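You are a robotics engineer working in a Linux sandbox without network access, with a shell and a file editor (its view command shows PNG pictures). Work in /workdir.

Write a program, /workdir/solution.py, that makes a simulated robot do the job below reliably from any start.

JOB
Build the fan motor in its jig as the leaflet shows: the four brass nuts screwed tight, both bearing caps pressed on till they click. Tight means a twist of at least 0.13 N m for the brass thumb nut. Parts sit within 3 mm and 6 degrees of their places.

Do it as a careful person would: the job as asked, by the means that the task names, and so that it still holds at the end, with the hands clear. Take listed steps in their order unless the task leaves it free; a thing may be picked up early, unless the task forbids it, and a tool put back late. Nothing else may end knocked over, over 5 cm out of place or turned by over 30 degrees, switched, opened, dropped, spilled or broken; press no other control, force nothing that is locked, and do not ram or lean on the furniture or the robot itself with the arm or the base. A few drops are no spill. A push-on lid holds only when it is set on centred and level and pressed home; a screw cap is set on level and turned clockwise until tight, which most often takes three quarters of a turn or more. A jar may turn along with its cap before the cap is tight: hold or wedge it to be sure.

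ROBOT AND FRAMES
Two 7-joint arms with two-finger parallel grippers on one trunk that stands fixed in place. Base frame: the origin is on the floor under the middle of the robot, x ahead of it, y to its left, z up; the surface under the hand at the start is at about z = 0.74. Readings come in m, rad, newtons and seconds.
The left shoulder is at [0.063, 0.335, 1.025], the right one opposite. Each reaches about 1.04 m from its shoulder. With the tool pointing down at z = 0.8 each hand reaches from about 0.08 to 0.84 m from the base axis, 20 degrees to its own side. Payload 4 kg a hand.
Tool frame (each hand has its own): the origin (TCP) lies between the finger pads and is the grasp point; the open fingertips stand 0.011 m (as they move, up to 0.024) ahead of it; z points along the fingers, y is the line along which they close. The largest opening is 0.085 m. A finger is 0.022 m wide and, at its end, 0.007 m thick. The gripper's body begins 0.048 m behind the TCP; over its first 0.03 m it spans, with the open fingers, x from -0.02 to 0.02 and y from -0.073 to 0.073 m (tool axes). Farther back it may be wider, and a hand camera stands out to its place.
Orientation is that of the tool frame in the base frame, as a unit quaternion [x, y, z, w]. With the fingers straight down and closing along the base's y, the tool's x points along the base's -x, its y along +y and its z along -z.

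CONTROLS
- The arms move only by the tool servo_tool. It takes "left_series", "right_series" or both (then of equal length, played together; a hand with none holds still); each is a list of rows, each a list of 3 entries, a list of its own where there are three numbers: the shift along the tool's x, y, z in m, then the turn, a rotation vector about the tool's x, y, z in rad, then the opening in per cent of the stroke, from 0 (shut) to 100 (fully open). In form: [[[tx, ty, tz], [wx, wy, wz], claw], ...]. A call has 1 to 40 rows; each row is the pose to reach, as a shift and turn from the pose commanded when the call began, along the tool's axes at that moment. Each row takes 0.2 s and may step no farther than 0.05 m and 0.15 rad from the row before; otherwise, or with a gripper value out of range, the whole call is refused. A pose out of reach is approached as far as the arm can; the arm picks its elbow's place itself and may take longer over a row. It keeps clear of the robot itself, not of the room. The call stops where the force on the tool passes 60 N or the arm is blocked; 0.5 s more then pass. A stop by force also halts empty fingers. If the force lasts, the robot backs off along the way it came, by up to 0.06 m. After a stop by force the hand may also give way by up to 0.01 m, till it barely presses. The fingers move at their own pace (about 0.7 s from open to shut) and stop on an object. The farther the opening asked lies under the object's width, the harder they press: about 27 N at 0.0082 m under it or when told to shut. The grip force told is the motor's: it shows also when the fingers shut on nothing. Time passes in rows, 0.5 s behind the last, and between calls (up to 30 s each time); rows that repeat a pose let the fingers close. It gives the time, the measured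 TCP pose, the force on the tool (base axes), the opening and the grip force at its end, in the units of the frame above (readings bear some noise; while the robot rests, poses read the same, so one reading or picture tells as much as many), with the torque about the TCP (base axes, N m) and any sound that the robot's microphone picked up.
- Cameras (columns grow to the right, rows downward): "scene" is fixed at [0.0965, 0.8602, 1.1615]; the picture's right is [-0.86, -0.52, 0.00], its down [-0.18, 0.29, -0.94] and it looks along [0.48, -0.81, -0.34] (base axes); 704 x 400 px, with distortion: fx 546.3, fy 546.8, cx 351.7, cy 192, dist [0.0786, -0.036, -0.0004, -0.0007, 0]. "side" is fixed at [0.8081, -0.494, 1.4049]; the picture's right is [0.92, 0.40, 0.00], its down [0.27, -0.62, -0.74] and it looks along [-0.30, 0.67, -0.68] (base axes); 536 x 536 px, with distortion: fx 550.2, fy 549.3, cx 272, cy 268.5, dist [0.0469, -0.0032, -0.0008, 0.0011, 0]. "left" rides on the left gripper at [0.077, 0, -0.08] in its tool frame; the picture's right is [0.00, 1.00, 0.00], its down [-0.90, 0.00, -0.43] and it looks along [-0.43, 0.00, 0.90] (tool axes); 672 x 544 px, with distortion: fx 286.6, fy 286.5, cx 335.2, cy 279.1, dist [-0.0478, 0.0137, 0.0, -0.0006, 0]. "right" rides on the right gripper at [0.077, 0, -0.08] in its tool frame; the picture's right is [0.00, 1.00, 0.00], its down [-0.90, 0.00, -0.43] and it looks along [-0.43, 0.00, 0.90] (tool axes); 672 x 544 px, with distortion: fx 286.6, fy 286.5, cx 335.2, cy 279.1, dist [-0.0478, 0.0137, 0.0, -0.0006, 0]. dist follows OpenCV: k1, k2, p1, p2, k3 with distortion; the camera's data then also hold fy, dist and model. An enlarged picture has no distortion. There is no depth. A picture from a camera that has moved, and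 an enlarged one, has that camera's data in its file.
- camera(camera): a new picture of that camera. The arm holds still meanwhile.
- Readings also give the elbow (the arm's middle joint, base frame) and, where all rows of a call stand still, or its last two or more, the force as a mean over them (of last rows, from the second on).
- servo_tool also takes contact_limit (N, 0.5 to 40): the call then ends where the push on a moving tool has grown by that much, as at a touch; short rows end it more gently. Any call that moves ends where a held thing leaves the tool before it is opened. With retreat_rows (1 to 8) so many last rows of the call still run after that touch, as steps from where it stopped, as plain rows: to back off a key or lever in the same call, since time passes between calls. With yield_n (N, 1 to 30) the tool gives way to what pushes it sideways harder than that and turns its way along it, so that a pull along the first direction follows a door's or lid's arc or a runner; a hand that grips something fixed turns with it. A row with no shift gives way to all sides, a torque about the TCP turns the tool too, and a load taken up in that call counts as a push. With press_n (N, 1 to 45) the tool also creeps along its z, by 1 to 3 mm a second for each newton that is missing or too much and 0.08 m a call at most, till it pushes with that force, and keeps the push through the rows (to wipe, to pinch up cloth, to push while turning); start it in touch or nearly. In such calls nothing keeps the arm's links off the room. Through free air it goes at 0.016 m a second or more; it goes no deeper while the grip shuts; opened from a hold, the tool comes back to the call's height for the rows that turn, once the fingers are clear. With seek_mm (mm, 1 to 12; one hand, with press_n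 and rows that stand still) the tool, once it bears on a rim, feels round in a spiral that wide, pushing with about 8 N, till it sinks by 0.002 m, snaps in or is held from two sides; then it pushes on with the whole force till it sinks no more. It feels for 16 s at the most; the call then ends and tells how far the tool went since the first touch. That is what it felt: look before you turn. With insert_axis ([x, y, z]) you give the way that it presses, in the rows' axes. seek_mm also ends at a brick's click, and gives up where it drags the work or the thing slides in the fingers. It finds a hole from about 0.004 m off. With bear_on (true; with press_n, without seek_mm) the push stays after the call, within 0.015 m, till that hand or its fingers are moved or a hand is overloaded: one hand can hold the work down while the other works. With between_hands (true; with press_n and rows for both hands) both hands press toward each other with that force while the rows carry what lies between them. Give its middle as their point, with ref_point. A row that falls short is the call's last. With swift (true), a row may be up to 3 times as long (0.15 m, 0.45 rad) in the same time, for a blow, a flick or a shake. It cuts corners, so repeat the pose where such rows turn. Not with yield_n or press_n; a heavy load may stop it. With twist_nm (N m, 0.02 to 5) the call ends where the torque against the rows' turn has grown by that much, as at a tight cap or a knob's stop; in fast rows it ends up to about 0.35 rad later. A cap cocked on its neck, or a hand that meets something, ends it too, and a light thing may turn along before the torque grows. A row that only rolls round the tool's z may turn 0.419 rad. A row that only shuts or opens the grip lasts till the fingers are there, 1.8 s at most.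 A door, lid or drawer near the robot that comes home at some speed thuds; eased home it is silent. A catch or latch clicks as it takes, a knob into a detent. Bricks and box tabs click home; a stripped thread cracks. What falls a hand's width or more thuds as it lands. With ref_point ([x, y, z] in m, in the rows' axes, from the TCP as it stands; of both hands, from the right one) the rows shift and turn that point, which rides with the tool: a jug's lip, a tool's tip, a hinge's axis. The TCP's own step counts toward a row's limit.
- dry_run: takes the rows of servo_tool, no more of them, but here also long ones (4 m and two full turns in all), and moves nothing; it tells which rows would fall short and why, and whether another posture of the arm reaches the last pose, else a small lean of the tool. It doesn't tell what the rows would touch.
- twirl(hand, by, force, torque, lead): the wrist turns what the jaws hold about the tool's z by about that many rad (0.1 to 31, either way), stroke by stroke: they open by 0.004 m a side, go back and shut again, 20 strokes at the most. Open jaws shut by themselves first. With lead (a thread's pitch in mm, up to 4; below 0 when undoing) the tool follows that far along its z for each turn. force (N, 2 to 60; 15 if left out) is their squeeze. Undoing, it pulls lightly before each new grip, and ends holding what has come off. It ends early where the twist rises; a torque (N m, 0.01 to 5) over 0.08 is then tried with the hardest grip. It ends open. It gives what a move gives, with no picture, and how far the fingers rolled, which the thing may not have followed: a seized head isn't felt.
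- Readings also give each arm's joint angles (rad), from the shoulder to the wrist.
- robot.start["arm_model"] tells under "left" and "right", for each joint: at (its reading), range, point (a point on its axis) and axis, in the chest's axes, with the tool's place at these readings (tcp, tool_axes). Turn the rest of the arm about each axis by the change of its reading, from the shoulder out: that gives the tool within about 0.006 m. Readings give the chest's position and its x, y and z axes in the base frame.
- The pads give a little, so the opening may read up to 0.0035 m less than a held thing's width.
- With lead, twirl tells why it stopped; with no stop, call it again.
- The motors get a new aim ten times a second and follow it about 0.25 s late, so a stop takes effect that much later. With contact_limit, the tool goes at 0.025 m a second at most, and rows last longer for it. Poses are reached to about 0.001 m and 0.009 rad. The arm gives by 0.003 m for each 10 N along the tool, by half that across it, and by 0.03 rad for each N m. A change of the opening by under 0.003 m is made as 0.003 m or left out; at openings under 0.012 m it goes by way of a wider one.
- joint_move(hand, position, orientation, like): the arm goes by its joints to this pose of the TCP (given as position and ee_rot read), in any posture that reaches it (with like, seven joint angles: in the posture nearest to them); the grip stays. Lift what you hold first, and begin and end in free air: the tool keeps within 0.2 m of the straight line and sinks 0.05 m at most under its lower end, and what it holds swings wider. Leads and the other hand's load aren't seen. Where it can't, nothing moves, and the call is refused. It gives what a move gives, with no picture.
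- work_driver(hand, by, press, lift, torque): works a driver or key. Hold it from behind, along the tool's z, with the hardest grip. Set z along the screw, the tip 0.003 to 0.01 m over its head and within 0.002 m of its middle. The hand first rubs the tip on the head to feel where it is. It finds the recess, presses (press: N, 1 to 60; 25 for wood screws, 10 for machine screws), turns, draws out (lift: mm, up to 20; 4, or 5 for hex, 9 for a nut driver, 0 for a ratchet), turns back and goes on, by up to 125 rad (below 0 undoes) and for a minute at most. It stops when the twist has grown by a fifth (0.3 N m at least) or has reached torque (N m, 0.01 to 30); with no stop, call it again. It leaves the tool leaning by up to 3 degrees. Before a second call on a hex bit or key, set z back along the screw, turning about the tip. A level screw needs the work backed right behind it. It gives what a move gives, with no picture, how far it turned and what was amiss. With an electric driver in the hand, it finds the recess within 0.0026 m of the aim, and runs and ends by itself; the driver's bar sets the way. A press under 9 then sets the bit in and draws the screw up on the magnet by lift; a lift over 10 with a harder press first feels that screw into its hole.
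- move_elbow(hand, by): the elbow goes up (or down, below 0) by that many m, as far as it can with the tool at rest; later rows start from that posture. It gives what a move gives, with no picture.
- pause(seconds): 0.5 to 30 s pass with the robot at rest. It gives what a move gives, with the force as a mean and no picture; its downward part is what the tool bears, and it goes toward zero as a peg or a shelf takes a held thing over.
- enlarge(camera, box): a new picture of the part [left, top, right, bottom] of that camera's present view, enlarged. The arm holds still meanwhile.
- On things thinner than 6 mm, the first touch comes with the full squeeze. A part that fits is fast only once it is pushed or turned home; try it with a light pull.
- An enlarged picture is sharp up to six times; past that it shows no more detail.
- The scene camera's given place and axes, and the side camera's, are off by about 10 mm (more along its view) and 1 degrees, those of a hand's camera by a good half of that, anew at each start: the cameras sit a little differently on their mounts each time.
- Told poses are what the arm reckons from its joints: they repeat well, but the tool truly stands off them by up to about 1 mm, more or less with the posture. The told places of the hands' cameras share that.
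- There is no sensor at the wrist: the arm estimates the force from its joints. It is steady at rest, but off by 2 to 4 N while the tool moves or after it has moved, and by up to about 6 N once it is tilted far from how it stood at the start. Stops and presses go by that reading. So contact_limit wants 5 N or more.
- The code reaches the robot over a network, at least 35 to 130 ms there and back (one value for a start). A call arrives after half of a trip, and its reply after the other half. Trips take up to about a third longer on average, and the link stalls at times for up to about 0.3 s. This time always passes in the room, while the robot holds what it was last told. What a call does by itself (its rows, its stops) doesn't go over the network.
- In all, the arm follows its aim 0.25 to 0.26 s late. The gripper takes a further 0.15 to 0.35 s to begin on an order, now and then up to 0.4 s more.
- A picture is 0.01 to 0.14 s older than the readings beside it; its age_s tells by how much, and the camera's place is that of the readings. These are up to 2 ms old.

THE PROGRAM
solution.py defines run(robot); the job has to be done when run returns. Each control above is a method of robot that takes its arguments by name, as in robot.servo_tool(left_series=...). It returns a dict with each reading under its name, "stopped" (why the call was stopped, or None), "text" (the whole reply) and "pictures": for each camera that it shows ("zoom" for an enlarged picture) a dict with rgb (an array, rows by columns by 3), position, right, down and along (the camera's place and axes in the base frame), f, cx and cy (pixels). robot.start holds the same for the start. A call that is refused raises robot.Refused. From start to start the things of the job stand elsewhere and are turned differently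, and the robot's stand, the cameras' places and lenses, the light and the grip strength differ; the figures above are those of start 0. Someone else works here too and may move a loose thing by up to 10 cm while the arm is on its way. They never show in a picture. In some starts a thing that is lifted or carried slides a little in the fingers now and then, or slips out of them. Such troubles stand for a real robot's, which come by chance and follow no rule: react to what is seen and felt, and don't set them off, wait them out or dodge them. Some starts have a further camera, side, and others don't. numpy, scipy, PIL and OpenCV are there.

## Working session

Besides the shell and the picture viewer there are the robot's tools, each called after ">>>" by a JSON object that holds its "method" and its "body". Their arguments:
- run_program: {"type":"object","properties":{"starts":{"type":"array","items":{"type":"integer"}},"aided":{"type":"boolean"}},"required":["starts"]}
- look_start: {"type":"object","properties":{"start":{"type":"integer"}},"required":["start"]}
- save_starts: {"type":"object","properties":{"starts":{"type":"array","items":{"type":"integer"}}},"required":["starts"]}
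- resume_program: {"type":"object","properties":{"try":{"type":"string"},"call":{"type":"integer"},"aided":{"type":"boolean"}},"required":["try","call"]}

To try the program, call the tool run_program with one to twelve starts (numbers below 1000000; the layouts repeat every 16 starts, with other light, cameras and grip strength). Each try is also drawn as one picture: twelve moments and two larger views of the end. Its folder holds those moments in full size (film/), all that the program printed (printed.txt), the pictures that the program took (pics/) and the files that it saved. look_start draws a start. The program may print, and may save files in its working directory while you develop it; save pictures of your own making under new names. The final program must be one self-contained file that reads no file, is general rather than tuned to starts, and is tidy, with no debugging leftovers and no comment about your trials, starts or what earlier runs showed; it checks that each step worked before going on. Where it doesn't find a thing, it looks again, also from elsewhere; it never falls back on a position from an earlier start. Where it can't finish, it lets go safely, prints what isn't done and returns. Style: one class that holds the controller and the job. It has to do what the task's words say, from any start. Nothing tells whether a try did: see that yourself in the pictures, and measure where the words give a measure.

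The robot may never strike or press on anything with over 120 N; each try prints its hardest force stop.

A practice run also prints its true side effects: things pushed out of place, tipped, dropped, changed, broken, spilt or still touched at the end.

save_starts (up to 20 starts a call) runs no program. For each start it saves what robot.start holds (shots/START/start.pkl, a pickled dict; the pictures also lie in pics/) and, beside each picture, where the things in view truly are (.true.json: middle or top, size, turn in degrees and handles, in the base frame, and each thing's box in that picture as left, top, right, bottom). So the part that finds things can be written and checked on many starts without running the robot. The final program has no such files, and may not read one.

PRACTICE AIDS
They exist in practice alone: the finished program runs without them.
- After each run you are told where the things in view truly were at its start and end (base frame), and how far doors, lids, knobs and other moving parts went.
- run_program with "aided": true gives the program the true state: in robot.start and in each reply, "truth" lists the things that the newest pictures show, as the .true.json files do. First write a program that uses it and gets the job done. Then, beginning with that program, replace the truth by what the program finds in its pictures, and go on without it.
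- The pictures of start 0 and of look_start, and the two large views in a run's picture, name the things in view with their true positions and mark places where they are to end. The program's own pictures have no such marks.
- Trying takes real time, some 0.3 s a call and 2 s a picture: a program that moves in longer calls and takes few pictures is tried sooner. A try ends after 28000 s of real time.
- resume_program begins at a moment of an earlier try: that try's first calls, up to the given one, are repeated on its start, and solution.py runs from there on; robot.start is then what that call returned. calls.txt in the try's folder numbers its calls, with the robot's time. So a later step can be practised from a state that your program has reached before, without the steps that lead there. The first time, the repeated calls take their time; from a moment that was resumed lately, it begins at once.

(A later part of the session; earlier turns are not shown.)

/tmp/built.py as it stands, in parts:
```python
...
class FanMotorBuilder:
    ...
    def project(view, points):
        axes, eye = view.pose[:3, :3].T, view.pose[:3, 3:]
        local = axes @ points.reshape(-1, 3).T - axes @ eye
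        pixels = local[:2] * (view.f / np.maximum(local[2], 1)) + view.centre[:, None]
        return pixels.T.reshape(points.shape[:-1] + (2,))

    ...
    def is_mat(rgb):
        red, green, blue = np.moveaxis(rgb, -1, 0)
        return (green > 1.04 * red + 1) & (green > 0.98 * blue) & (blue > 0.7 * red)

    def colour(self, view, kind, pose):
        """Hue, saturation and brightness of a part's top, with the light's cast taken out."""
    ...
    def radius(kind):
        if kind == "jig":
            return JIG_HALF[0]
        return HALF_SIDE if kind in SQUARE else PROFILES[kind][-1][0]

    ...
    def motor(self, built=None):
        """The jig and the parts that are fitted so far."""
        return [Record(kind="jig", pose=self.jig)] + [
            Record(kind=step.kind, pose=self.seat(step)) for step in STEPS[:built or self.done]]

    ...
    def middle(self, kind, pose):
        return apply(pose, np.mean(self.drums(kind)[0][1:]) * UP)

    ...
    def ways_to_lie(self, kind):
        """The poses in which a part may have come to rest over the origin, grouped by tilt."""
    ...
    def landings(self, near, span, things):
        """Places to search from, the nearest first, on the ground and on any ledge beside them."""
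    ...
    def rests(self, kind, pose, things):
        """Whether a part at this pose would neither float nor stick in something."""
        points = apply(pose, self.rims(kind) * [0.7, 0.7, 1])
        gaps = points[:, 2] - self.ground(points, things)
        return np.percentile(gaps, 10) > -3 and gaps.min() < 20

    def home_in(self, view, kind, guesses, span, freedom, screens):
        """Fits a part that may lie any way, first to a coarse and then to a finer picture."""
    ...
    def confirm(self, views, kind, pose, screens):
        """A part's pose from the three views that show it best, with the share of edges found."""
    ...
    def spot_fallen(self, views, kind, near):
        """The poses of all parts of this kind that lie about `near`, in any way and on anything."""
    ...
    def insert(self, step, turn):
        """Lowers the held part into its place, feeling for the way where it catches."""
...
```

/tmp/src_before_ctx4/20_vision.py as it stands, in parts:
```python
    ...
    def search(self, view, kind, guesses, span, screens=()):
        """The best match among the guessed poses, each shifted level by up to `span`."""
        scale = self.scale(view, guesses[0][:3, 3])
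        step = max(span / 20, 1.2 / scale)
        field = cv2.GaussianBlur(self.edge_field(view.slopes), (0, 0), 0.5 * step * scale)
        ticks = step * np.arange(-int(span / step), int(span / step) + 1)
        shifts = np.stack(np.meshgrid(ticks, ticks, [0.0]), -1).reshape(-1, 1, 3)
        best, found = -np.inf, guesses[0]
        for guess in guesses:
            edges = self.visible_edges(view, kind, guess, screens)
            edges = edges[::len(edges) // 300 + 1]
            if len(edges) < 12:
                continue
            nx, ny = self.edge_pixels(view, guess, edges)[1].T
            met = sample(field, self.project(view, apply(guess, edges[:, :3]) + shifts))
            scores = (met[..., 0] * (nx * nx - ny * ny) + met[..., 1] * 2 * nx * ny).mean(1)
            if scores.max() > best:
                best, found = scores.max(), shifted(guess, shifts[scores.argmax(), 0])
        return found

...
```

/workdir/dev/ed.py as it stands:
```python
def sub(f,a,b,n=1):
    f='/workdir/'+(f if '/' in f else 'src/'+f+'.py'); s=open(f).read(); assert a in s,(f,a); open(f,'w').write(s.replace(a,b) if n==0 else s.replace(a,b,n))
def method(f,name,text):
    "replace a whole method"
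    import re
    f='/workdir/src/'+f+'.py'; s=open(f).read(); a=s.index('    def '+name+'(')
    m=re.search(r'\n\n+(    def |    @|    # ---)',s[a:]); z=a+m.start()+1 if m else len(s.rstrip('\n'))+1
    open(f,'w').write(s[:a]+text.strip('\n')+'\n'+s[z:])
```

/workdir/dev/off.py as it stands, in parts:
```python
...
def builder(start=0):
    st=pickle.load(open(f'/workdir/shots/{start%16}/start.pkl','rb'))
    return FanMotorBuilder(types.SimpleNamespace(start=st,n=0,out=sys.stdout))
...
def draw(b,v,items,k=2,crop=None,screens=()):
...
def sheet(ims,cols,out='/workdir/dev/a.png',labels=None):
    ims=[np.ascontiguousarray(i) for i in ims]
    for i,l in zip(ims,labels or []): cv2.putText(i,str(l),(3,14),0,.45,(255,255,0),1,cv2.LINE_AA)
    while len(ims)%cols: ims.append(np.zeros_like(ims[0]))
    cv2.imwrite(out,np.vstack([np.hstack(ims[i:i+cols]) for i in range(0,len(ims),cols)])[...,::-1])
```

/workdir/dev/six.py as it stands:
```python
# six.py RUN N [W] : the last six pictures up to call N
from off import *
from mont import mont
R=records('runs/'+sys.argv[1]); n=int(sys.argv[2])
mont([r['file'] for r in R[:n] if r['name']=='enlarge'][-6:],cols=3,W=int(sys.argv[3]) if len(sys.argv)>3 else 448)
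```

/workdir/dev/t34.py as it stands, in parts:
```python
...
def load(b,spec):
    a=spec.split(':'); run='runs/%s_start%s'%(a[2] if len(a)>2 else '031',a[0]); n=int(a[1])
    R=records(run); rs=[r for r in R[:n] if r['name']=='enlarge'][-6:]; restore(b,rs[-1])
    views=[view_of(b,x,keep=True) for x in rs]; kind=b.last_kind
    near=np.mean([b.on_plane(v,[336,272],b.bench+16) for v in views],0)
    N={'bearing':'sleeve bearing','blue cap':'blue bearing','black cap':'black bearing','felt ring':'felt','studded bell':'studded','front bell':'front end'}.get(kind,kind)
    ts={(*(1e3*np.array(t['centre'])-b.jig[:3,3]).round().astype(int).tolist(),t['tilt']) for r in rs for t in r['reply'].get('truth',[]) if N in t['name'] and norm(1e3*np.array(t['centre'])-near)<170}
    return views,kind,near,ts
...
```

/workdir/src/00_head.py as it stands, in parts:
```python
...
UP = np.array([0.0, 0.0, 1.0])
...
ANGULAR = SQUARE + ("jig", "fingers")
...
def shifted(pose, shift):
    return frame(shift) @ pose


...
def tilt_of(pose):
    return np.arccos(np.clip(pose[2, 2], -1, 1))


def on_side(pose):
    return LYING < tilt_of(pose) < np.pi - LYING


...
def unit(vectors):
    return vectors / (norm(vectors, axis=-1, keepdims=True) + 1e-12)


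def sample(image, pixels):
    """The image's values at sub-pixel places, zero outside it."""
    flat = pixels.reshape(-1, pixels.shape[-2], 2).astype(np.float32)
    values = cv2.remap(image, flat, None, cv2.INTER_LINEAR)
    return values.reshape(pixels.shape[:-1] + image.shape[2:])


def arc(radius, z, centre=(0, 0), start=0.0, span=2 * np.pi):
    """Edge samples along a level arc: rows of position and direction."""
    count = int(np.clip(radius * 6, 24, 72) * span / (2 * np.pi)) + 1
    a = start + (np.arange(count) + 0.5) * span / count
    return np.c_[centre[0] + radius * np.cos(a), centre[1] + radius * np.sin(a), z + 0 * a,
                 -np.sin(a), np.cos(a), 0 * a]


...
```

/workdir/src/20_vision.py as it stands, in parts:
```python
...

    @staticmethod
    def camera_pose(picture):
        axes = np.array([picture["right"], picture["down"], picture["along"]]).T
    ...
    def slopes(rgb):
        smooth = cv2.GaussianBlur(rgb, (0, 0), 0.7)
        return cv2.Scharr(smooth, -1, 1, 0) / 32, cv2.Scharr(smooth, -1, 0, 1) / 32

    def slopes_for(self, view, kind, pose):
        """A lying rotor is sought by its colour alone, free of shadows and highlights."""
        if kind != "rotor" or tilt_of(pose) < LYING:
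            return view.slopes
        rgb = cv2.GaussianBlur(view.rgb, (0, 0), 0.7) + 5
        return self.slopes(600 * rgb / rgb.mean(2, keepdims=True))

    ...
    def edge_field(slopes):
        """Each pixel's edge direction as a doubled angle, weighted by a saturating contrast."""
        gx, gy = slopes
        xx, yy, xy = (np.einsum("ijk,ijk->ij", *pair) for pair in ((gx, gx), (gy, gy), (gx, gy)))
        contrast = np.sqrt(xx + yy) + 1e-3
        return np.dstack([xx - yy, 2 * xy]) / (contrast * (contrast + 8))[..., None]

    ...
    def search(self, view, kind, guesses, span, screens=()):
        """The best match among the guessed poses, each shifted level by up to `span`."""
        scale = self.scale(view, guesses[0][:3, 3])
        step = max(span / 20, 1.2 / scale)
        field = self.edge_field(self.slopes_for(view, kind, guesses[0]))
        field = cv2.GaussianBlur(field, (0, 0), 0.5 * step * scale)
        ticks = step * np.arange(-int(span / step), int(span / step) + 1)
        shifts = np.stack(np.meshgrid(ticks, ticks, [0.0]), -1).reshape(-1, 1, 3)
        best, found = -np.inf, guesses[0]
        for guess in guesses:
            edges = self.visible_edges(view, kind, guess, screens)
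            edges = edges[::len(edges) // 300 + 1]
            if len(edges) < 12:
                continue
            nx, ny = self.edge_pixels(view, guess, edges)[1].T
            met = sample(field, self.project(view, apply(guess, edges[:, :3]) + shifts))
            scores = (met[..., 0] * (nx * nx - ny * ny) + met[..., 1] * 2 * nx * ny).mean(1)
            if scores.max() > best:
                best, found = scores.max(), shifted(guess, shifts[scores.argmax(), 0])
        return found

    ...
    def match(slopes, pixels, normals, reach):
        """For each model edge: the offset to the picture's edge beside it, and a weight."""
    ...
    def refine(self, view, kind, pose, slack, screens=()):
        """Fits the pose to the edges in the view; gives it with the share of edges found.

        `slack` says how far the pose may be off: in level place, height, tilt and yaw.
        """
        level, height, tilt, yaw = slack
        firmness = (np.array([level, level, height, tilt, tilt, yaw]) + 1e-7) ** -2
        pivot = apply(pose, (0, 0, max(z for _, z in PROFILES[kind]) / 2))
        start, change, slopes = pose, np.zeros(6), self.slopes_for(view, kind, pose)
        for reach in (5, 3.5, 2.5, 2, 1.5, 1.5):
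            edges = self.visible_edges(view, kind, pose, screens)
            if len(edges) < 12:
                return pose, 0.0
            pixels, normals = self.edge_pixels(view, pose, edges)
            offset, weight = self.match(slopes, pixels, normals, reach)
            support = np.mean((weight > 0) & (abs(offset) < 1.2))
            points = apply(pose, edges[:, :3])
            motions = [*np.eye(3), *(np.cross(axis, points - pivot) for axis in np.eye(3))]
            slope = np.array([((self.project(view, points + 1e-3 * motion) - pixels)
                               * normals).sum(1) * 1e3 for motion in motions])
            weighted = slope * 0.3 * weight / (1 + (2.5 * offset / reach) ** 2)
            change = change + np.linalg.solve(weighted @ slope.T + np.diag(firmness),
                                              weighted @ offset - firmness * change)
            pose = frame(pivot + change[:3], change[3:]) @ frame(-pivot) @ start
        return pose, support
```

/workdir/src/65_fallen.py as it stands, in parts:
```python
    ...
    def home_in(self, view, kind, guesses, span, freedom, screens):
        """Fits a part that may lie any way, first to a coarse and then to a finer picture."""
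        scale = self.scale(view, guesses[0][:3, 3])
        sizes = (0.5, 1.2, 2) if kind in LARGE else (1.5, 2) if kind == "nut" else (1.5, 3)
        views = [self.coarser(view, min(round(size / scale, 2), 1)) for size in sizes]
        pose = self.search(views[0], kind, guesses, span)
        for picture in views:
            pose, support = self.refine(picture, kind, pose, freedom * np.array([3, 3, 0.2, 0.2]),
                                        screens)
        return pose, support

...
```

>>> {"method": "run_program", "body": {"starts": [320,321,322,323,324,325,326,327], "aided": true}}

```text
start 320: the program ran to its end; ended at 795 s after 296 calls; force stops 0; side effects: none; picture: runs/032_start320/film.png
truly, at the start (base frame, m): studded end bell middle [0.603, 0.317, 0.78], turned 72.0 degrees; front end bell middle [0.664, -0.09, 0.756], turned 160.0 degrees; sleeve bearing middle [0.47, 0.419, 0.748], turned 164.0 degrees; felt oil ring middle [0.441, 0.346, 0.744], turned -23.0 degrees; sleeve bearing middle [0.408, 0.113, 0.748], turned 24.0 degrees; felt oil ring middle [0.451, 0.044, 0.744], turned 92.0 degrees; wound stator middle [0.573, 0.195, 0.758], turned -82.0 degrees; motor rotor middle [0.506, -0.168, 0.799], turned -69.0 degrees; nylon spacer middle [0.653, 0.015, 0.745], turned -45.0 degrees; thrust ring middle [0.502, 0.132, 0.744], turned 68.0 degrees; oil slinger middle [0.451, 0.225, 0.744], turned 56.0 degrees; blue bearing cap middle [0.655, 0.153, 0.745], turned 19.0 degrees; black bearing cap middle [0.38, 0.214, 0.745], turned -22.0 degrees; brass thumb nut middle [0.495, 0.083, 0.745], turned 37.0 degrees; brass thumb nut middle [0.637, -0.197, 0.745], turned -43.0 degrees; brass thumb nut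 middle [0.384, -0.124, 0.745], turned 160.0 degrees
truly, at the end (base frame, m): studded end bell middle [0.603, 0.317, 0.78], turned 72.0 degrees; front end bell middle [0.664, -0.09, 0.756], turned 160.0 degrees; sleeve bearing middle [0.371, -0.001, 0.748], turned -23.0 degrees; felt oil ring middle [0.441, 0.346, 0.744], turned -23.0 degrees; sleeve bearing middle [0.408, 0.113, 0.748], turned 24.0 degrees; felt oil ring middle [0.451, 0.044, 0.744], turned 92.0 degrees; wound stator middle [0.573, 0.195, 0.758], turned -82.0 degrees; motor rotor middle [0.486, -0.079, 0.76], turned -152.0 degrees; nylon spacer middle [0.653, 0.015, 0.745], turned -45.0 degrees; thrust ring middle [0.457, -0.044, 0.744], turned -34.0 degrees; oil slinger middle [0.451, 0.225, 0.744], turned 56.0 degrees; blue bearing cap middle [0.655, 0.153, 0.745], turned 19.0 degrees; black bearing cap middle [0.38, 0.214, 0.745], turned -22.0 degrees; brass thumb nut middle [0.495, 0.083, 0.745], turned 37.0 degrees; brass thumb nut middle [0.637, -0.197, 0.745], turned -43.0 degrees; brass thumb nut middle [0.384, -0.124, 0.745], turned 160.0 degrees

start 321: the program ran to its end; ended at 246 s after 107 calls; force stops 0; side effects: mo stator is still touched; picture: runs/032_start321/film.png
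truly, at the start (base frame, m): studded end bell middle [0.689, 0.165, 0.78], turned 63.0 degrees; front end bell middle [0.704, -0.175, 0.756], turned -9.0 degrees; sleeve bearing middle [0.709, 0.078, 0.748], turned 92.0 degrees; felt oil ring middle [0.522, 0.24, 0.744], turned 47.0 degrees; sleeve bearing middle [0.495, -0.124, 0.748], turned 60.0 degrees; felt oil ring middle [0.468, -0.193, 0.744], turned -84.0 degrees; wound stator middle [0.471, 0.113, 0.758], turned 142.0 degrees; motor rotor middle [0.438, -0.012, 0.799], turned -117.0 degrees; nylon spacer middle [0.509, 0.018, 0.745], turned 87.0 degrees; thrust ring middle [0.667, 0.33, 0.744], turned -34.0 degrees; oil slinger middle [0.538, 0.283, 0.744], turned 173.0 degrees; blue bearing cap middle [0.602, 0.266, 0.745], turned -108.0 degrees; black bearing cap middle [0.757, 0.068, 0.745], turned 70.0 degrees; brass thumb nut middle [0.545, -0.096, 0.745], turned -140.0 degrees; brass thumb nut middle [0.734, -0.083, 0.745], turned 0.0 degrees; brass thumb nut middle [0.522, -0.321, 0.745], turned 171.0 degrees
truly, at the end (base frame, m): studded end bell middle [0.691, 0.161, 0.78], turned 64.0 degrees; front end bell middle [0.704, -0.175, 0.756], turned -9.0 degrees; sleeve bearing middle [0.714, 0.058, 0.748], turned 19.0 degrees; felt oil ring middle [0.522, 0.24, 0.744], turned 47.0 degrees; sleeve bearing middle [0.495, -0.124, 0.748], turned 60.0 degrees; felt oil ring middle [0.468, -0.193, 0.744], turned -84.0 degrees; wound stator middle [0.471, 0.113, 0.77], turned 142.0 degrees; motor rotor middle [0.694, 0.191, 0.774], turned -4.0 degrees; nylon spacer middle [0.509, 0.018, 0.745], turned 87.0 degrees; thrust ring middle [0.667, 0.33, 0.744], turned -34.0 degrees; oil slinger middle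 [0.538, 0.283, 0.744], turned 173.0 degrees; blue bearing cap middle [0.602, 0.266, 0.745], turned -108.0 degrees; black bearing cap middle [0.757, 0.068, 0.745], turned 70.0 degrees; brass thumb nut middle [0.545, -0.096, 0.745], turned -140.0 degrees; brass thumb nut middle [0.734, -0.083, 0.745], turned 0.0 degrees; brass thumb nut middle [0.522, -0.321, 0.745], turned 171.0 degrees

start 322: the simulator could not run this start; take another

start 323: the program did not end by itself; ended at 146 s after 78 calls; force stops 0; side effects: none; picture: runs/032_start323/film.png
truly, at the start (base frame, m): studded end bell middle [0.734, 0.184, 0.78], turned 13.0 degrees; front end bell middle [0.715, -0.23, 0.756], turned 21.0 degrees; sleeve bearing middle [0.696, 0.281, 0.748], turned -141.0 degrees; felt oil ring middle [0.781, -0.001, 0.744], turned -108.0 degrees; sleeve bearing middle [0.631, 0.306, 0.748], turned 40.0 degrees; felt oil ring middle [0.488, -0.213, 0.744], turned -29.0 degrees; wound stator middle [0.605, 0.192, 0.758], turned 125.0 degrees; motor rotor middle [0.618, -0.267, 0.799], turned 161.0 degrees; nylon spacer middle [0.662, -0.054, 0.745], turned -107.0 degrees; thrust ring middle [0.457, 0.037, 0.744], turned 83.0 degrees; oil slinger middle [0.739, 0.389, 0.744], turned 154.0 degrees; blue bearing cap middle [0.591, 0.087, 0.745], turned 102.0 degrees; black bearing cap middle [0.568, -0.071, 0.745], turned 110.0 degrees; brass thumb nut middle [0.857, -0.221, 0.745], turned 31.0 degrees; brass thumb nut middle [0.556, -0.128, 0.745], turned -54.0 degrees; brass thumb nut middle [0.776, -0.06, 0.745], turned -87.0 degrees
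truly, at the end (base frame, m): studded end bell middle [0.734, 0.184, 0.78], turned 13.0 degrees; front end bell middle [0.715, -0.23, 0.756], turned 21.0 degrees; sleeve bearing middle [0.696, 0.281, 0.748], turned -141.0 degrees; felt oil ring middle [0.781, -0.001, 0.744], turned -108.0 degrees; sleeve bearing middle [0.631, 0.306, 0.748], turned 40.0 degrees; felt oil ring middle [0.488, -0.213, 0.744], turned -29.0 degrees; wound stator middle [0.605, 0.192, 0.758], turned 125.0 degrees; motor rotor middle [0.582, -0.052, 0.762], turned -137.0 degrees; nylon spacer middle [0.662, -0.054, 0.745], turned -107.0 degrees; thrust ring middle [0.457, 0.037, 0.744], turned 83.0 degrees; oil slinger middle [0.739, 0.389, 0.744], turned 154.0 degrees; blue bearing cap middle [0.591, 0.087, 0.745], turned 102.0 degrees; black bearing cap middle [0.568, -0.075, 0.745], turned 109.0 degrees; brass thumb nut middle [0.857, -0.221, 0.745], turned 31.0 degrees; brass thumb nut middle [0.556, -0.128, 0.745], turned -54.0 degrees; brass thumb nut middle [0.776, -0.06, 0.745], turned -87.0 degrees

start 324: the program ran to its end; ended at 618 s after 240 calls; force stops 0; side effects: mo rotor is still touched; picture: runs/032_start324/film.png
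truly, at the start (base frame, m): studded end bell middle [0.699, 0.011, 0.78], turned 15.0 degrees; front end bell middle [0.64, -0.396, 0.756], turned 11.0 degrees; sleeve bearing middle [0.535, -0.13, 0.748], turned 113.0 degrees; felt oil ring middle [0.53, 0.005, 0.744], turned 51.0 degrees; sleeve bearing middle [0.704, 0.126, 0.748], turned 143.0 degrees; felt oil ring middle [0.666, -0.203, 0.744], turned 38.0 degrees; wound stator middle [0.481, 0.104, 0.758], turned -94.0 degrees; motor rotor middle [0.6, -0.16, 0.799], turned -93.0 degrees; nylon spacer middle [0.485, -0.103, 0.745], turned 144.0 degrees; thrust ring middle [0.619, 0.015, 0.744], turned -134.0 degrees; oil slinger middle [0.601, -0.059, 0.744], turned -75.0 degrees; blue bearing cap middle [0.719, 0.192, 0.745], turned 79.0 degrees; black bearing cap middle [0.733, -0.215, 0.745], turned 29.0 degrees; brass thumb nut middle [0.721, -0.416, 0.745], turned -122.0 degrees; brass thumb nut middle [0.756, -0.144, 0.745], turned 0.0 degrees; brass thumb nut middle [0.772, -0.075, 0.745], turned -110.0 degrees
truly, at the end (base frame, m): studded end bell middle [0.699, 0.011, 0.78], turned 15.0 degrees; front end bell middle [0.541, 0.215, 0.756], turned -90.0 degrees; sleeve bearing middle [0.535, -0.13, 0.748], turned 113.0 degrees; felt oil ring middle [0.525, 0.009, 0.744], turned 59.0 degrees; sleeve bearing middle [0.704, 0.126, 0.748], turned 143.0 degrees; felt oil ring middle [0.666, -0.203, 0.744], turned 38.0 degrees; wound stator middle [0.481, 0.104, 0.758], turned -94.0 degrees; motor rotor middle [0.6, -0.16, 0.811], turned -93.0 degrees; nylon spacer middle [0.485, -0.103, 0.745], turned 144.0 degrees; thrust ring middle [0.611, 0.076, 0.744], turned -169.0 degrees; oil slinger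 middle [0.605, -0.063, 0.744], turned -77.0 degrees; blue bearing cap middle [0.719, 0.192, 0.745], turned 79.0 degrees; black bearing cap middle [0.733, -0.215, 0.745], turned 29.0 degrees; brass thumb nut middle [0.721, -0.416, 0.745], turned -122.0 degrees; brass thumb nut middle [0.756, -0.144, 0.745], turned 0.0 degrees; brass thumb nut middle [0.772, -0.075, 0.745], turned -110.0 degrees

start 325: the simulator could not run this start; take another

start 326: the simulator could not run this start; take another

start 327: the simulator could not run this start; take another
```

```bash
cd /workdir; free -m; ls runs | grep 032; for s in 320 321 323 324; do echo == $s; cat runs/032_start$s/printed.txt | tail -5; grep -E "DROP|TRUE|FOUND|PICK|close look|TROUBLE|RESULT|LOST|CRASH|Error|gripped|END|>#" runs/032_start$s/log.txt | cut -c1-210; done
```

```text
               total        used        free      shared  buff/cache   available
Mem:            3984         314        3720          13         148        3670
Swap:              0           0           0
032_start320
032_start321
032_start322
032_start323
032_start324
032_start325
032_start326
032_start327
== 320
147#81 PICK rotor right 0.2 0.0 [506.13, -168.18, 740.14] 0.0 38.46
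   >#84 move_elbow {'right hand out of reach, approached as far as the arm can': 'row 1'}
179#89   gripped rotor 8.0 32.6
190#96 DROP rotor
   >#98 move_elbow {'right hand out of reach, approached as far as the arm can': 'row 1'}
217#111 TRUE rotor [([-94.0, -159.0, 20.0], 106)] near [-123.0, -116.0]
217#111 FOUND rotor [462.46, -27.25, 777.17] [0.4, -0.87, -0.29]
217#111 PICK rotor right 0.6 22.93 [462.46, -27.25, 777.17] 1.86 (np.float64(1.0812057533252073), np.float64(0.9122331755496926), -5, np.float64(3.0173151324656273), np.float64(15.000662792065958), 43.7)
253#113   close look [-0.02, -0.22, 0.09] 0.68
   >#115 servo_tool {'stopped': "stopped in row 12 (right hand): the force on the tool changed by as much as was asked; the commanded pose now lies on the row's line, as far along as the tool got", 'stopped in 
258#115 TROUBLE the fingers did not get round the rotor
314#143 TRUE rotor [([-94.0, -159.0, 20.0], 106)] near [-117.0, -107.0]
314#143 FOUND rotor [462.37, -27.0, 776.86] [0.4, -0.87, -0.28]
314#143 PICK rotor right 0.6 21.06 [462.37, -27.0, 776.86] 1.85 (np.float64(3.410878872853573), np.float64(0.9016603864615682), -5, np.float64(2.849578054637542), np.float64(14.967506958489574), 43.7)
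   >#145 move_elbow {'right hand out of reach, approached as far as the arm can': 'row 1'}
353#147   close look [0.08, -0.12, 0.12] 0.66
   >#149 servo_tool {'stopped': "stopped in row 11 (right hand): the force on the tool changed by as much as was asked; the commanded pose now lies on the row's line, as far along as the tool got", 'stopped in 
357#149 TROUBLE the fingers did not get round the rotor
   >#166 move_elbow {'right hand out of reach, approached as far as the arm can': 'row 1'}
416#179 TRUE rotor [([-94.0, -159.0, 20.0], 106)] near [-117.0, -107.0]
416#179 FOUND rotor [462.61, -27.1, 775.95] [0.4, -0.88, -0.27]
416#179 PICK rotor right 0.6 20.98 [462.61, -27.1, 775.95] 1.85 (np.float64(3.5571472073182804), np.float64(0.8984873330644216), -5, np.float64(2.8207850520687203), np.float64(14.980017910910387), 43.7)
452#181   close look [-0.22, -0.06, 0.32] 0.62
   >#183 servo_tool {'stopped': "stopped in row 11 (right hand): the force on the tool changed by as much as was asked; the commanded pose now lies on the row's line, as far along as the tool got", 'stopped in 
457#183 TROUBLE the fingers did not get round the rotor
457#183 RESULT failed rotor the fingers did not get round the rotor
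465#187 PICK thrust ring right 0.6 1.67 [501.97, 131.79, 740.1] 0.0 2.33
475#192   gripped thrust ring 17.6 32.8
490#199 DROP thrust ring
512#212 TRUE thrust ring [([-123.0, -124.0, 4.0], 180)] near [-186.0, -100.0]
512#212 FOUND thrust ring [457.13, -44.69, 740.1] [0.0, 0.0, 1.0]
512#213 RESULT ok thrust ring [([457.0, -44.0, 744.0], 180, -34.0)]
512#213 PICK bearing right 0.6 0.0 [470.17, 418.86, 740.08] 0.0 37.17
   >#215 move_elbow {'right hand out of reach, approached as far as the arm can': 'row 1'}
556#220   gripped bearing 15.6 32.7
   >#225 servo_tool {'heard': 'thud'}
570#227 DROP bearing
596#241 TRUE bearing [([-193.0, -55.0, 8.0], 90), ([-172.0, 33.0, 8.0], 0)] near [-183.0, -73.0]
596#241 FOUND bearing [389.92, 16.36, 746.93] [-0.41, 0.91, 0.01]
596#241 FOUND bearing [408.37, 112.17, 740.1] [0.0, 0.0, 1.0]
596#241 PICK bearing right 0.6 6.41 [389.92, 16.36, 746.93] 1.56 (np.float64(21.99040207455988), np.float64(-0.7), 0, np.float64(1.0863923688530202), np.float64(4.33765386242272), 16)
637#244   close look [-0.07, 0.59, -0.03] 0.88
642#247   gripped bearing 16.0 33.2
676#268 TRUE bearing [([-209.0, -81.0, 8.0], 0), ([-172.0, 33.0, 8.0], 0)] near [-212.0, -84.0]
676#268 TROUBLE not standing
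763#295 TRUE bearing [([-209.0, -81.0, 8.0], 0), ([-172.0, 33.0, 8.0], 0)] near [-210.0, -82.0]
763#296 RESULT ok bearing [([371.0, -1.0, 748.0], 0, -23.0), ([408.0, 113.0, 748.0], 0, 24.0)]
763#296 END
== 321
113#61 PICK rotor left 0.2 0.0 [437.84, -12.27, 740.39] 0.0 32.58
139#67   gripped rotor 8.0 38.7
151#74 DROP rotor
170#87 TRUE rotor [([64.0, 211.0, 34.0], 92)] near [85.0, 221.0]
170#87 LOST rotor
170#87 PICK bearing right 0.6 0.0 [708.96, 77.05, 740.36] 0.0 11.11
217#93   gripped bearing 16.0 38.8
   >#97 servo_tool {'stopped': 'stopped in row 4 (right hand): the held thing left the tool; the commanded pose is now the measured one', 'stopped in row 4 (right hand)': 'the held thing left the tool; the comm
223#97 RESULT failed bearing the bearing slipped out of the fingers
231#100 PICK stator right 0.6 0.44 [471.0, 113.32, 740.57] 0.0 21.75
243#105   gripped stator 76.0 39.0
245#107 CRASH Traceback (most recent call last):
    tumble(b,kind,spot,rng.uniform(-1.3,-.5) if kind!='rotor' else -.2); b.note('DROP',kind)
IndexError: list index out of range
245#107 END
== 323
90#51 PICK rotor right 0.2 0.0 [615.86, -267.78, 739.36] 0.0 33.1
112#57   gripped rotor 8.2 28.7
122#64 DROP rotor
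145#78 TRUE rotor [([-98.0, -82.0, 22.0], 90)] near [-96.0, -12.0]
== 324
95#51 PICK front bell right 0.6 0.32 [640.89, -396.39, 740.86] 0.0 7.27
121#57   gripped front bell 76.0 42.6
134#64 DROP front bell
157#78 TRUE front bell [([-84.0, 112.0, 16.0], 180)] near [-44.0, 137.0]
157#78 FOUND front bell [597.93, -6.78, 772.66] [-0.0, 0.0, -1.0]
157#78 PICK front bell right 0.9 19.65 [597.93, -6.78, 772.66] 3.14 (np.float64(3.134900693931854), np.float64(-0.6682651042917804), 2.5, np.float64(12.0), np.float64(37.75658250778737), 76.0)
180#81   close look [-0.41, -0.22, 1.29] 0.97
185#84   gripped front bell 76.0 42.1
229#106 TRUE front bell [([-74.0, 232.0, 38.0], 90)] near [-72.0, 227.0]
229#106 TROUBLE not standing
   >#122 move_elbow {'left hand out of reach, approached as far as the arm can': 'row 1'}
321#135 TRUE front bell [([-74.0, 232.0, 38.0], 90)] near [-68.0, 215.0]
   >#189 move_elbow {'left hand out of reach, approached as far as the arm can': 'row 1'}
507#202 TRUE front bell [([-74.0, 232.0, 38.0], 90)] near [0.0, 180.0]
507#202 FOUND front bell [613.52, 97.78, 780.21] [-0.29, 0.96, 0.01]
507#202 PICK front bell left -0.6 11.39 [613.52, 97.78, 780.21] 1.56 (np.float64(2.7105977604317673), np.float64(0.9577636397255294), -5, np.float64(0.5), np.float64(-1.8884326466056616), 76.0)
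   >#204 move_elbow {'left hand out of reach, approached as far as the arm can': 'row 1'}
545#206   close look [-1.73, 1.41, -0.87] 0.85
552#209   gripped front bell 76.0 42.5
602#232 TRUE front bell [([-140.0, 334.0, 16.0], 0)] near [-140.0, 336.0]
602#232 FOUND front bell [541.4, 215.95, 740.5] [0.0, 0.0, 1.0]
602#233 RESULT ok front bell [([541.0, 215.0, 756.0], 0, -90.0)]
602#233 PICK rotor left 0.2 0.0 [600.4, -161.04, 740.52] 0.0 50.0
616#238   gripped rotor 7.9 42.8
618#240 CRASH Traceback (most recent call last):
    tumble(b,kind,spot,rng.uniform(-1.3,-.5) if kind!='rotor' else -.2); b.note('DROP',kind)
IndexError: list index out of range
618#240 END
```

```bash
cd /workdir; dmesg 2>/dev/null | tail -3; for s in 322 325 326 327; do ls runs/032_start$s | tr '\n' ' '; tail -2 runs/032_start$s/log.txt 2>/dev/null| cut -c1-150; echo; done; ls runs/032_start323; python3 - <<'E'
import sys,resource; sys.path.insert(0,'dev')
from t34 import *
b=builder(0); views,kind,near,ts=load(b,'323:78:032'); print(resource.getrusage(0).ru_maxrss/1e3)
t=time.time(); b.note=lambda *a:None; P=b.spot_fallen(views,kind,near); print(len(P),time.time()-t,resource.getrusage(0).ru_maxrss/1e3,[len(v.copies) for v in views])
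E
```

```text
log.pkl log.txt pics printed.txt solution.py    >#63 move_elbow {'right hand out of reach, approached as far as the arm can': 'row 1'}
151#76 TRUE blue cap [([-167.0, 20.0, 15.0], 90)] near [-165.0, 6.0]

log.pkl log.txt pics printed.txt solution.py 149#75 SET DOWN front bell [483.34, -146.24, 778.52]
182#94 TRUE front bell [([-159.0, -118.0, 38.0], 90)] near [-156.0, -120.0]

log.pkl log.txt pics printed.txt solution.py 188#82 DROP rotor
213#96 TRUE rotor [([-153.0, 52.0, 22.0], 90)] near [-108.0, 43.0]

log.pkl log.txt pics printed.txt solution.py 112#54 DROP rotor
136#68 TRUE rotor [([-2.0, 234.0, 22.0], 90)] near [-52.0, 174.0]

calls.txt
film
film.png
log.pkl
log.txt
pics
printed.txt
solution.py
196.552
1 86.07182693481445 1651.316 [37, 13, 42, 52, 54, 37]
```

```bash
cd /workdir; python3 - <<'E'
import sys,re; sys.path.insert(0,'dev')
from ed import *
s=open('src/20_vision.py').read()
if 'def slopes_for' in s:
    a=s.index('    def slopes_for'); z=s.index('    @staticmethod\n    def edge_field'); open('src/20_vision.py','w').write(s[:a]+s[z:])
    sub('20_vision','''        field = self.edge_field(self.slopes_for(view, kind, guesses[0]))
        field = cv2.GaussianBlur(field, (0, 0), 0.5 * step * scale)
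''','''        field = cv2.GaussianBlur(self.edge_field(view.slopes), (0, 0), 0.5 * step * scale)
''')
    sub('20_vision','start, change, slopes = pose, np.zeros(6), self.slopes_for(view, kind, pose)','start, change = pose, np.zeros(6)')
    sub('20_vision','self.match(slopes, pixels','self.match(view.slopes, pixels')
    method('60_handle','coarser','''
    def coarser(self, view, factor, plain=False):
        """A smaller copy of the view; a plain one shows colour alone, free of shadow and shine."""
        if (factor, plain) not in view.copies:
            rgb = cv2.resize(view.rgb, None, fx=factor, fy=factor, interpolation=cv2.INTER_AREA)
            if plain:
                rgb = cv2.GaussianBlur(rgb, (0, 0), 0.7) + 5
                rgb *= 600 / rgb.mean(2, keepdims=True)
            view.copies[factor, plain] = Record(**dict(
                vars(view), rgb=rgb, slopes=self.slopes(rgb), copies={}, f=view.f * factor,
                centre=(view.centre + 0.5) * factor - 0.5))
        return view.copies[factor, plain]
''')
    sub('65_fallen','''        views = [self.coarser(view, min(round(size / scale, 2), 1)) for size in sizes]
''','''        factors = 0.8 ** np.rint(np.log(np.array(sizes) / scale) / np.log(0.8)).clip(0)
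        plain = kind == "rotor" and on_side(guesses[0])
        views = [self.coarser(view, factor, plain) for factor in factors]
''')
E
python3 - <<'E'
import sys,resource; sys.path.insert(0,'dev')
from t34 import *
b=builder(0); views,kind,near,ts=load(b,'323:78:032'); print(resource.getrusage(0).ru_maxrss/1e3)
t=time.time(); b.note=lambda *a:None; P=b.spot_fallen(views,kind,near); print(len(P),time.time()-t,resource.getrusage(0).ru_maxrss/1e3,[len(v.copies) for v in views])
E
python3 dev/six.py 032_start320 113; cp dev/a.png dev/a1.png; python3 dev/six.py 032_start320 268;  cp dev/a.png dev/a2.png; python3 dev/six.py 032_start324 106; cp dev/a.png dev/a3.png
```

```text
196.304
1 72.53335905075073 502.96 [10, 3, 11, 13, 14, 10]
```

View /workdir/dev/a1.png

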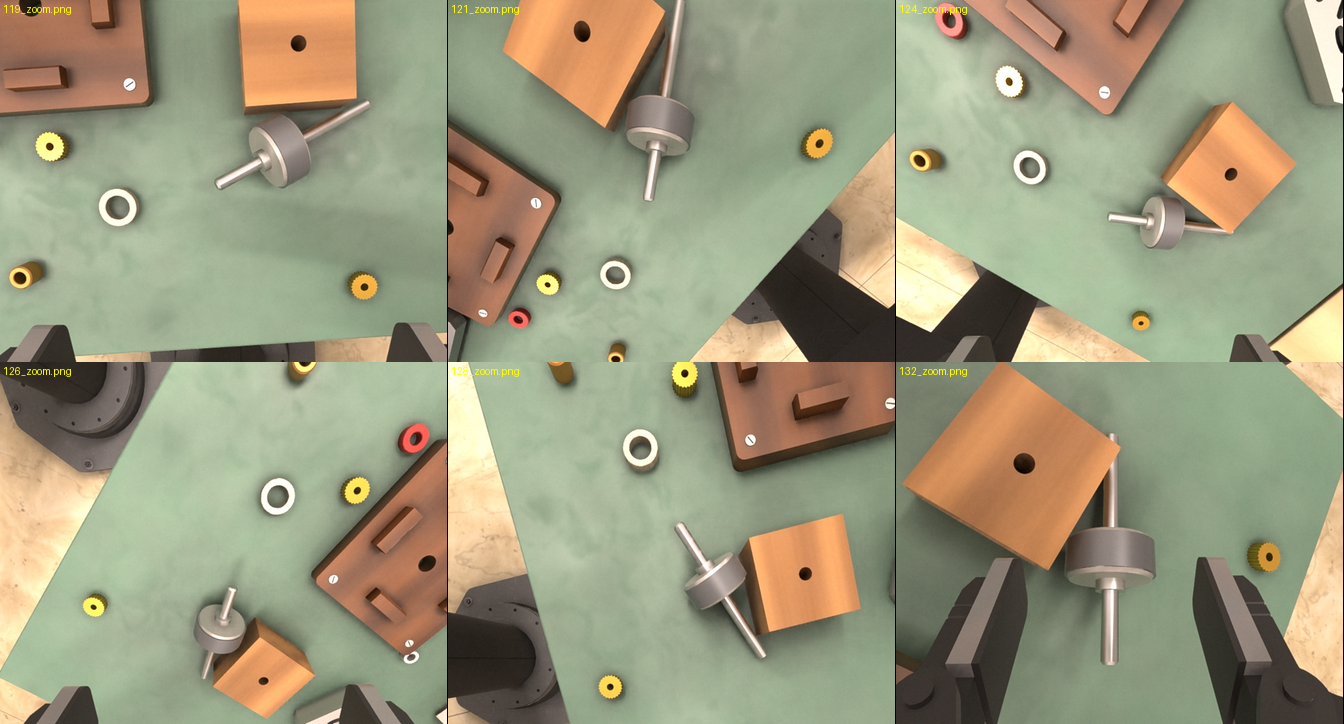

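View /workdir/dev/a2.png

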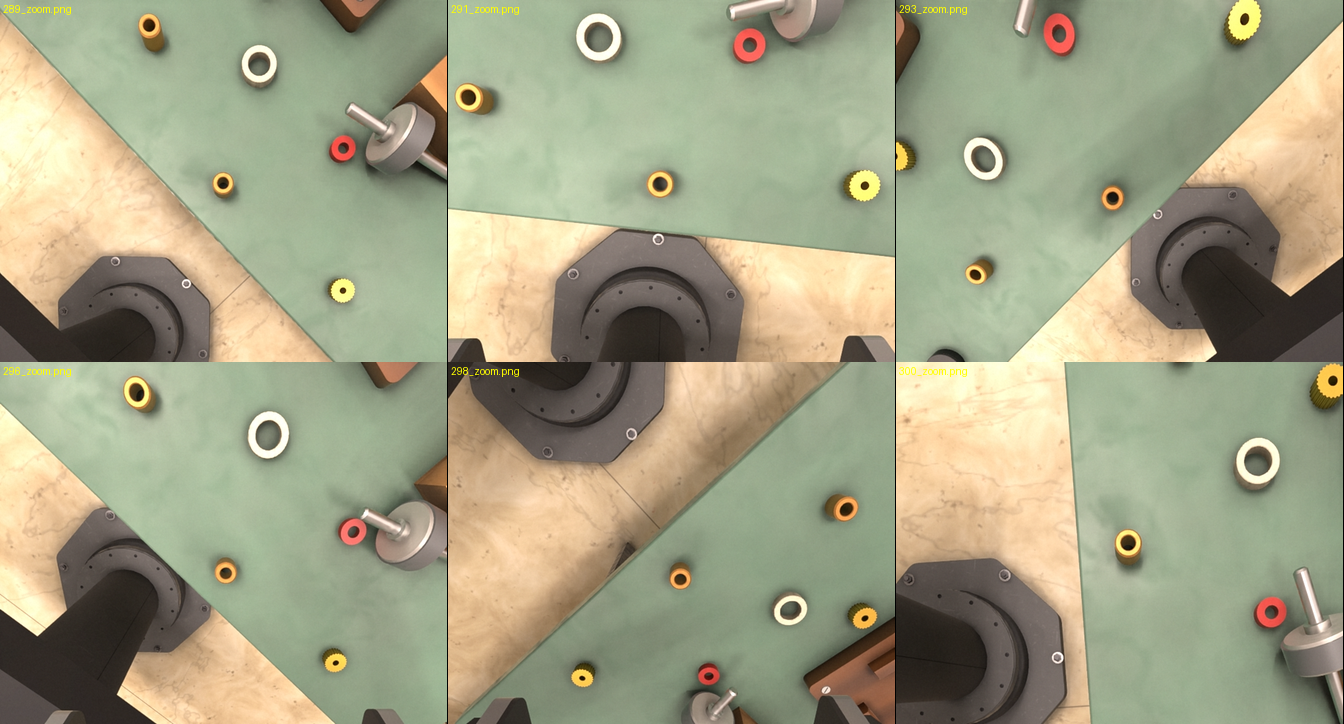

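View /workdir/dev/a3.png

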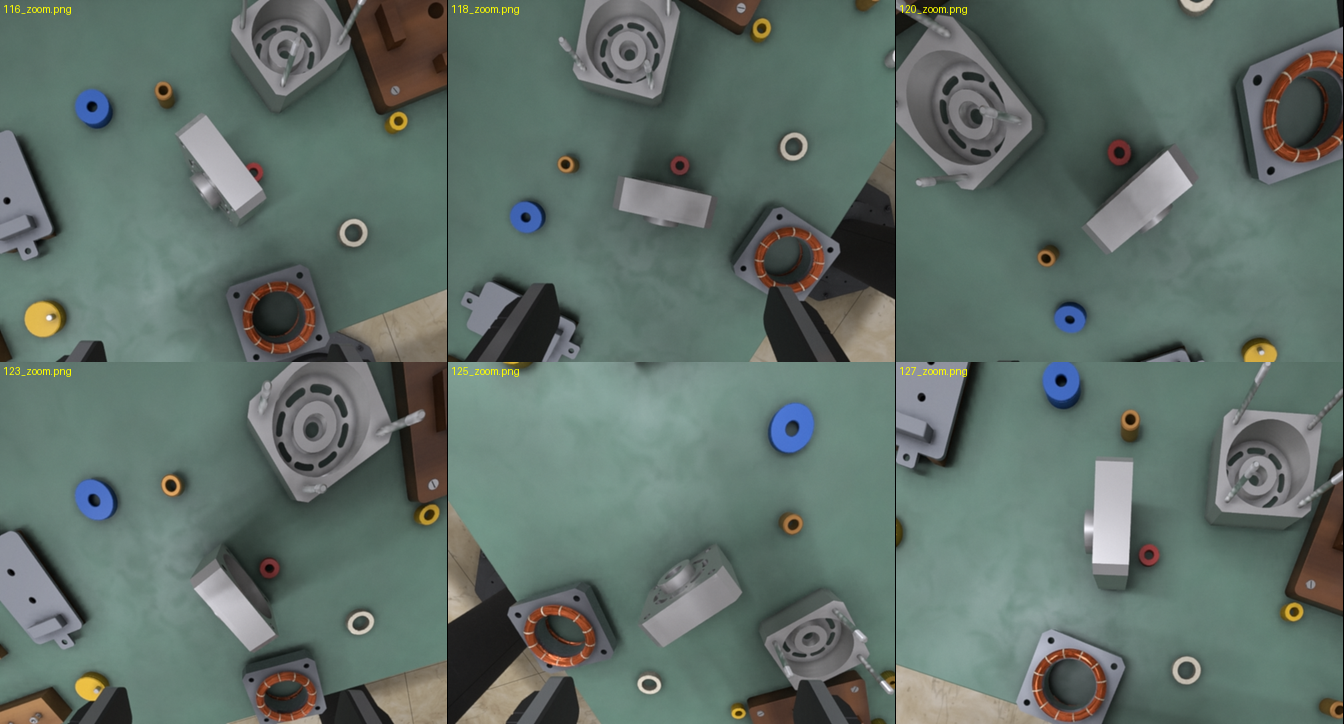

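```bash
cd /workdir; cat > dev/t36.py <<'E'
# t36.py spec x y z : what spot_fallen does near a known place (relative to jig)
import sys; sys.path.insert(0,'dev')
from t34 import *
b=builder(0); views,kind,near,ts=load(b,sys.argv[1]); print(kind,ts)
T=b.jig[:3,3]+np.array(sys.argv[2:5],float)
things=b.motor()+[p for p in b.loose if p.kind!=kind]; screens=[(t.kind,t.pose) for t in things if t.kind in ANGULAR]
span=max(12,.8*b.radius(kind)); ways=b.ways_to_lie(kind); out=[]
for gi,group in enumerate(ways):
  for place in b.landings(near,span,things):
    if abs((place-T)[:2]).max()<span:
        outward=unit((place-b.jig[:3,3])*[1,1,0]); view=max(views,key=lambda v:unit(v.pose[:3,3]-place)@(UP+.4*outward))
        patch=b.project(view,place+np.vstack([arc(r,5)[:,:3] for r in (3,6,9)])); m=b.is_mat(sample(view.rgb,patch)).mean()
        pose,s=b.home_in(view,kind,[shifted(w,place) for w in group],span,1,screens)
        p2,s2=b.confirm(views,kind,pose,screens)
        out.append((s2,p2,'g%d %s mat %.2f | %s %d° %.2f col %s | %s %d° %.2f rests %s'%(np.degrees(tilt_of(group[0])),(place-T).round(),m,(b.middle(kind,pose)-T).round(),np.degrees(tilt_of(pose)),s,np.array(b.colour(view,kind,pose)),(b.middle(kind,p2)-T).round(),np.degrees(tilt_of(p2)),s2,b.rests(kind,p2,things))))
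out.sort(key=lambda o:-o[0])
for o in out[:7]: print(o[2])
ims=[];L=[]
for v in views:
    p,s=b.home_in(v,kind,[out[0][1]],7,.4,screens); ims.append(draw(b,v,[(kind,p)],crop=330,screens=screens)); L.append('%.2f %s'%(s,np.array(b.colour(v,kind,p))))
sheet(ims,3,labels=L)
E
python3 dev/t36.py 320:268:032 -209 -81 8; cp dev/a.png dev/a1.png;  python3 dev/t36.py 324:106:032 -74 232 38; sed -n '/^676#268/p' runs/032_start320/log.txt | cut -c1-150 | head
```

```text
bearing {(-209, -81, 8, 0), (-172, 33, 8, 0)}
g0 [-5. -2. -8.] mat 0.33 | [ 0.  0. -1.] 0° 0.63 col [66.61  0.46  1.46] | [ 0. -0.  0.] 1° 0.67 rests True
g0 [ 9. -2. -8.] mat 0.57 | [ 0.  0. -1.] 0° 0.63 col [66.61  0.46  1.46] | [ 0. -0.  0.] 1° 0.67 rests True
g20 [ 9. -2. -8.] mat 0.57 | [1. 1. 1.] 13° 0.72 col [66.17  0.45  1.45] | [1. 1. 0.] 11° 0.61 rests True
g20 [-5. -2. -8.] mat 0.33 | [1. 1. 1.] 13° 0.72 col [66.17  0.45  1.45] | [1. 1. 0.] 11° 0.61 rests True
g40 [-5. -2. -8.] mat 0.33 | [3. 3. 3.] 33° 0.60 col [66.4   0.46  1.46] | [2. 3. 2.] 27° 0.51 rests True
g40 [ 9. -2. -8.] mat 0.57 | [2. 3. 3.] 31° 0.61 col [66.31  0.46  1.45] | [2. 3. 3.] 23° 0.50 rests True
g65 [ 9. -2. -8.] mat 0.57 | [-1. -3.  2.] 52° 0.55 col [42.6   0.56  0.97] | [-0. -1. -6.] 51° 0.43 rests False
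front bell {(-74, 232, 38, 90)}
g89 [ -3.  18. -38.] mat 0.96 | [ 2. -4.  1.] 89° 0.65 col [112.08   0.08   1.15] | [ 2. -3.  1.] 91° 0.76 rests True
g89 [ -3. -19. -38.] mat 0.00 | [ 6. -8. -0.] 97° 0.76 col [113.74   0.06   1.58] | [ 3. -5.  9.] 91° 0.66 rests True
g74 [ -3. -19. -38.] mat 0.00 | [  7. -12.   1.] 76° 0.75 col [114.38   0.06   1.57] | [ 5. -9. 12.] 79° 0.28 rests False
g105 [ -3. -19. -38.] mat 0.00 | [22. -2.  4.] 97° 0.60 col [113.64   0.06   1.56] | [16. -0. 20.] 91° 0.12 rests False
g135 [ -3.  18. -38.] mat 0.96 | [  0. -10.  -3.] 131° 0.35 col [99.49  0.07  1.22] | [ 1. -6.  1.] 127° 0.10 rests True
g149 [ -3. -19. -38.] mat 0.00 | [ 3.  6. -2.] 146° 0.18 col [143.81   0.23   1.07] | [ 3.  1. -3.] 141° 0.09 rests True
g29 [ -3. -19. -38.] mat 0.00 | [ 3.  4. -6.] 38° 0.19 col [142.87   0.23   1.06] | [  1.   2. -10.] 39° 0.08 rests True
676#268 TRUE bearing [([-209.0, -81.0, 8.0], 0), ([-172.0, 33.0, 8.0], 0)] near [-212.0, -84.0]
676#268 TROUBLE not standing
```

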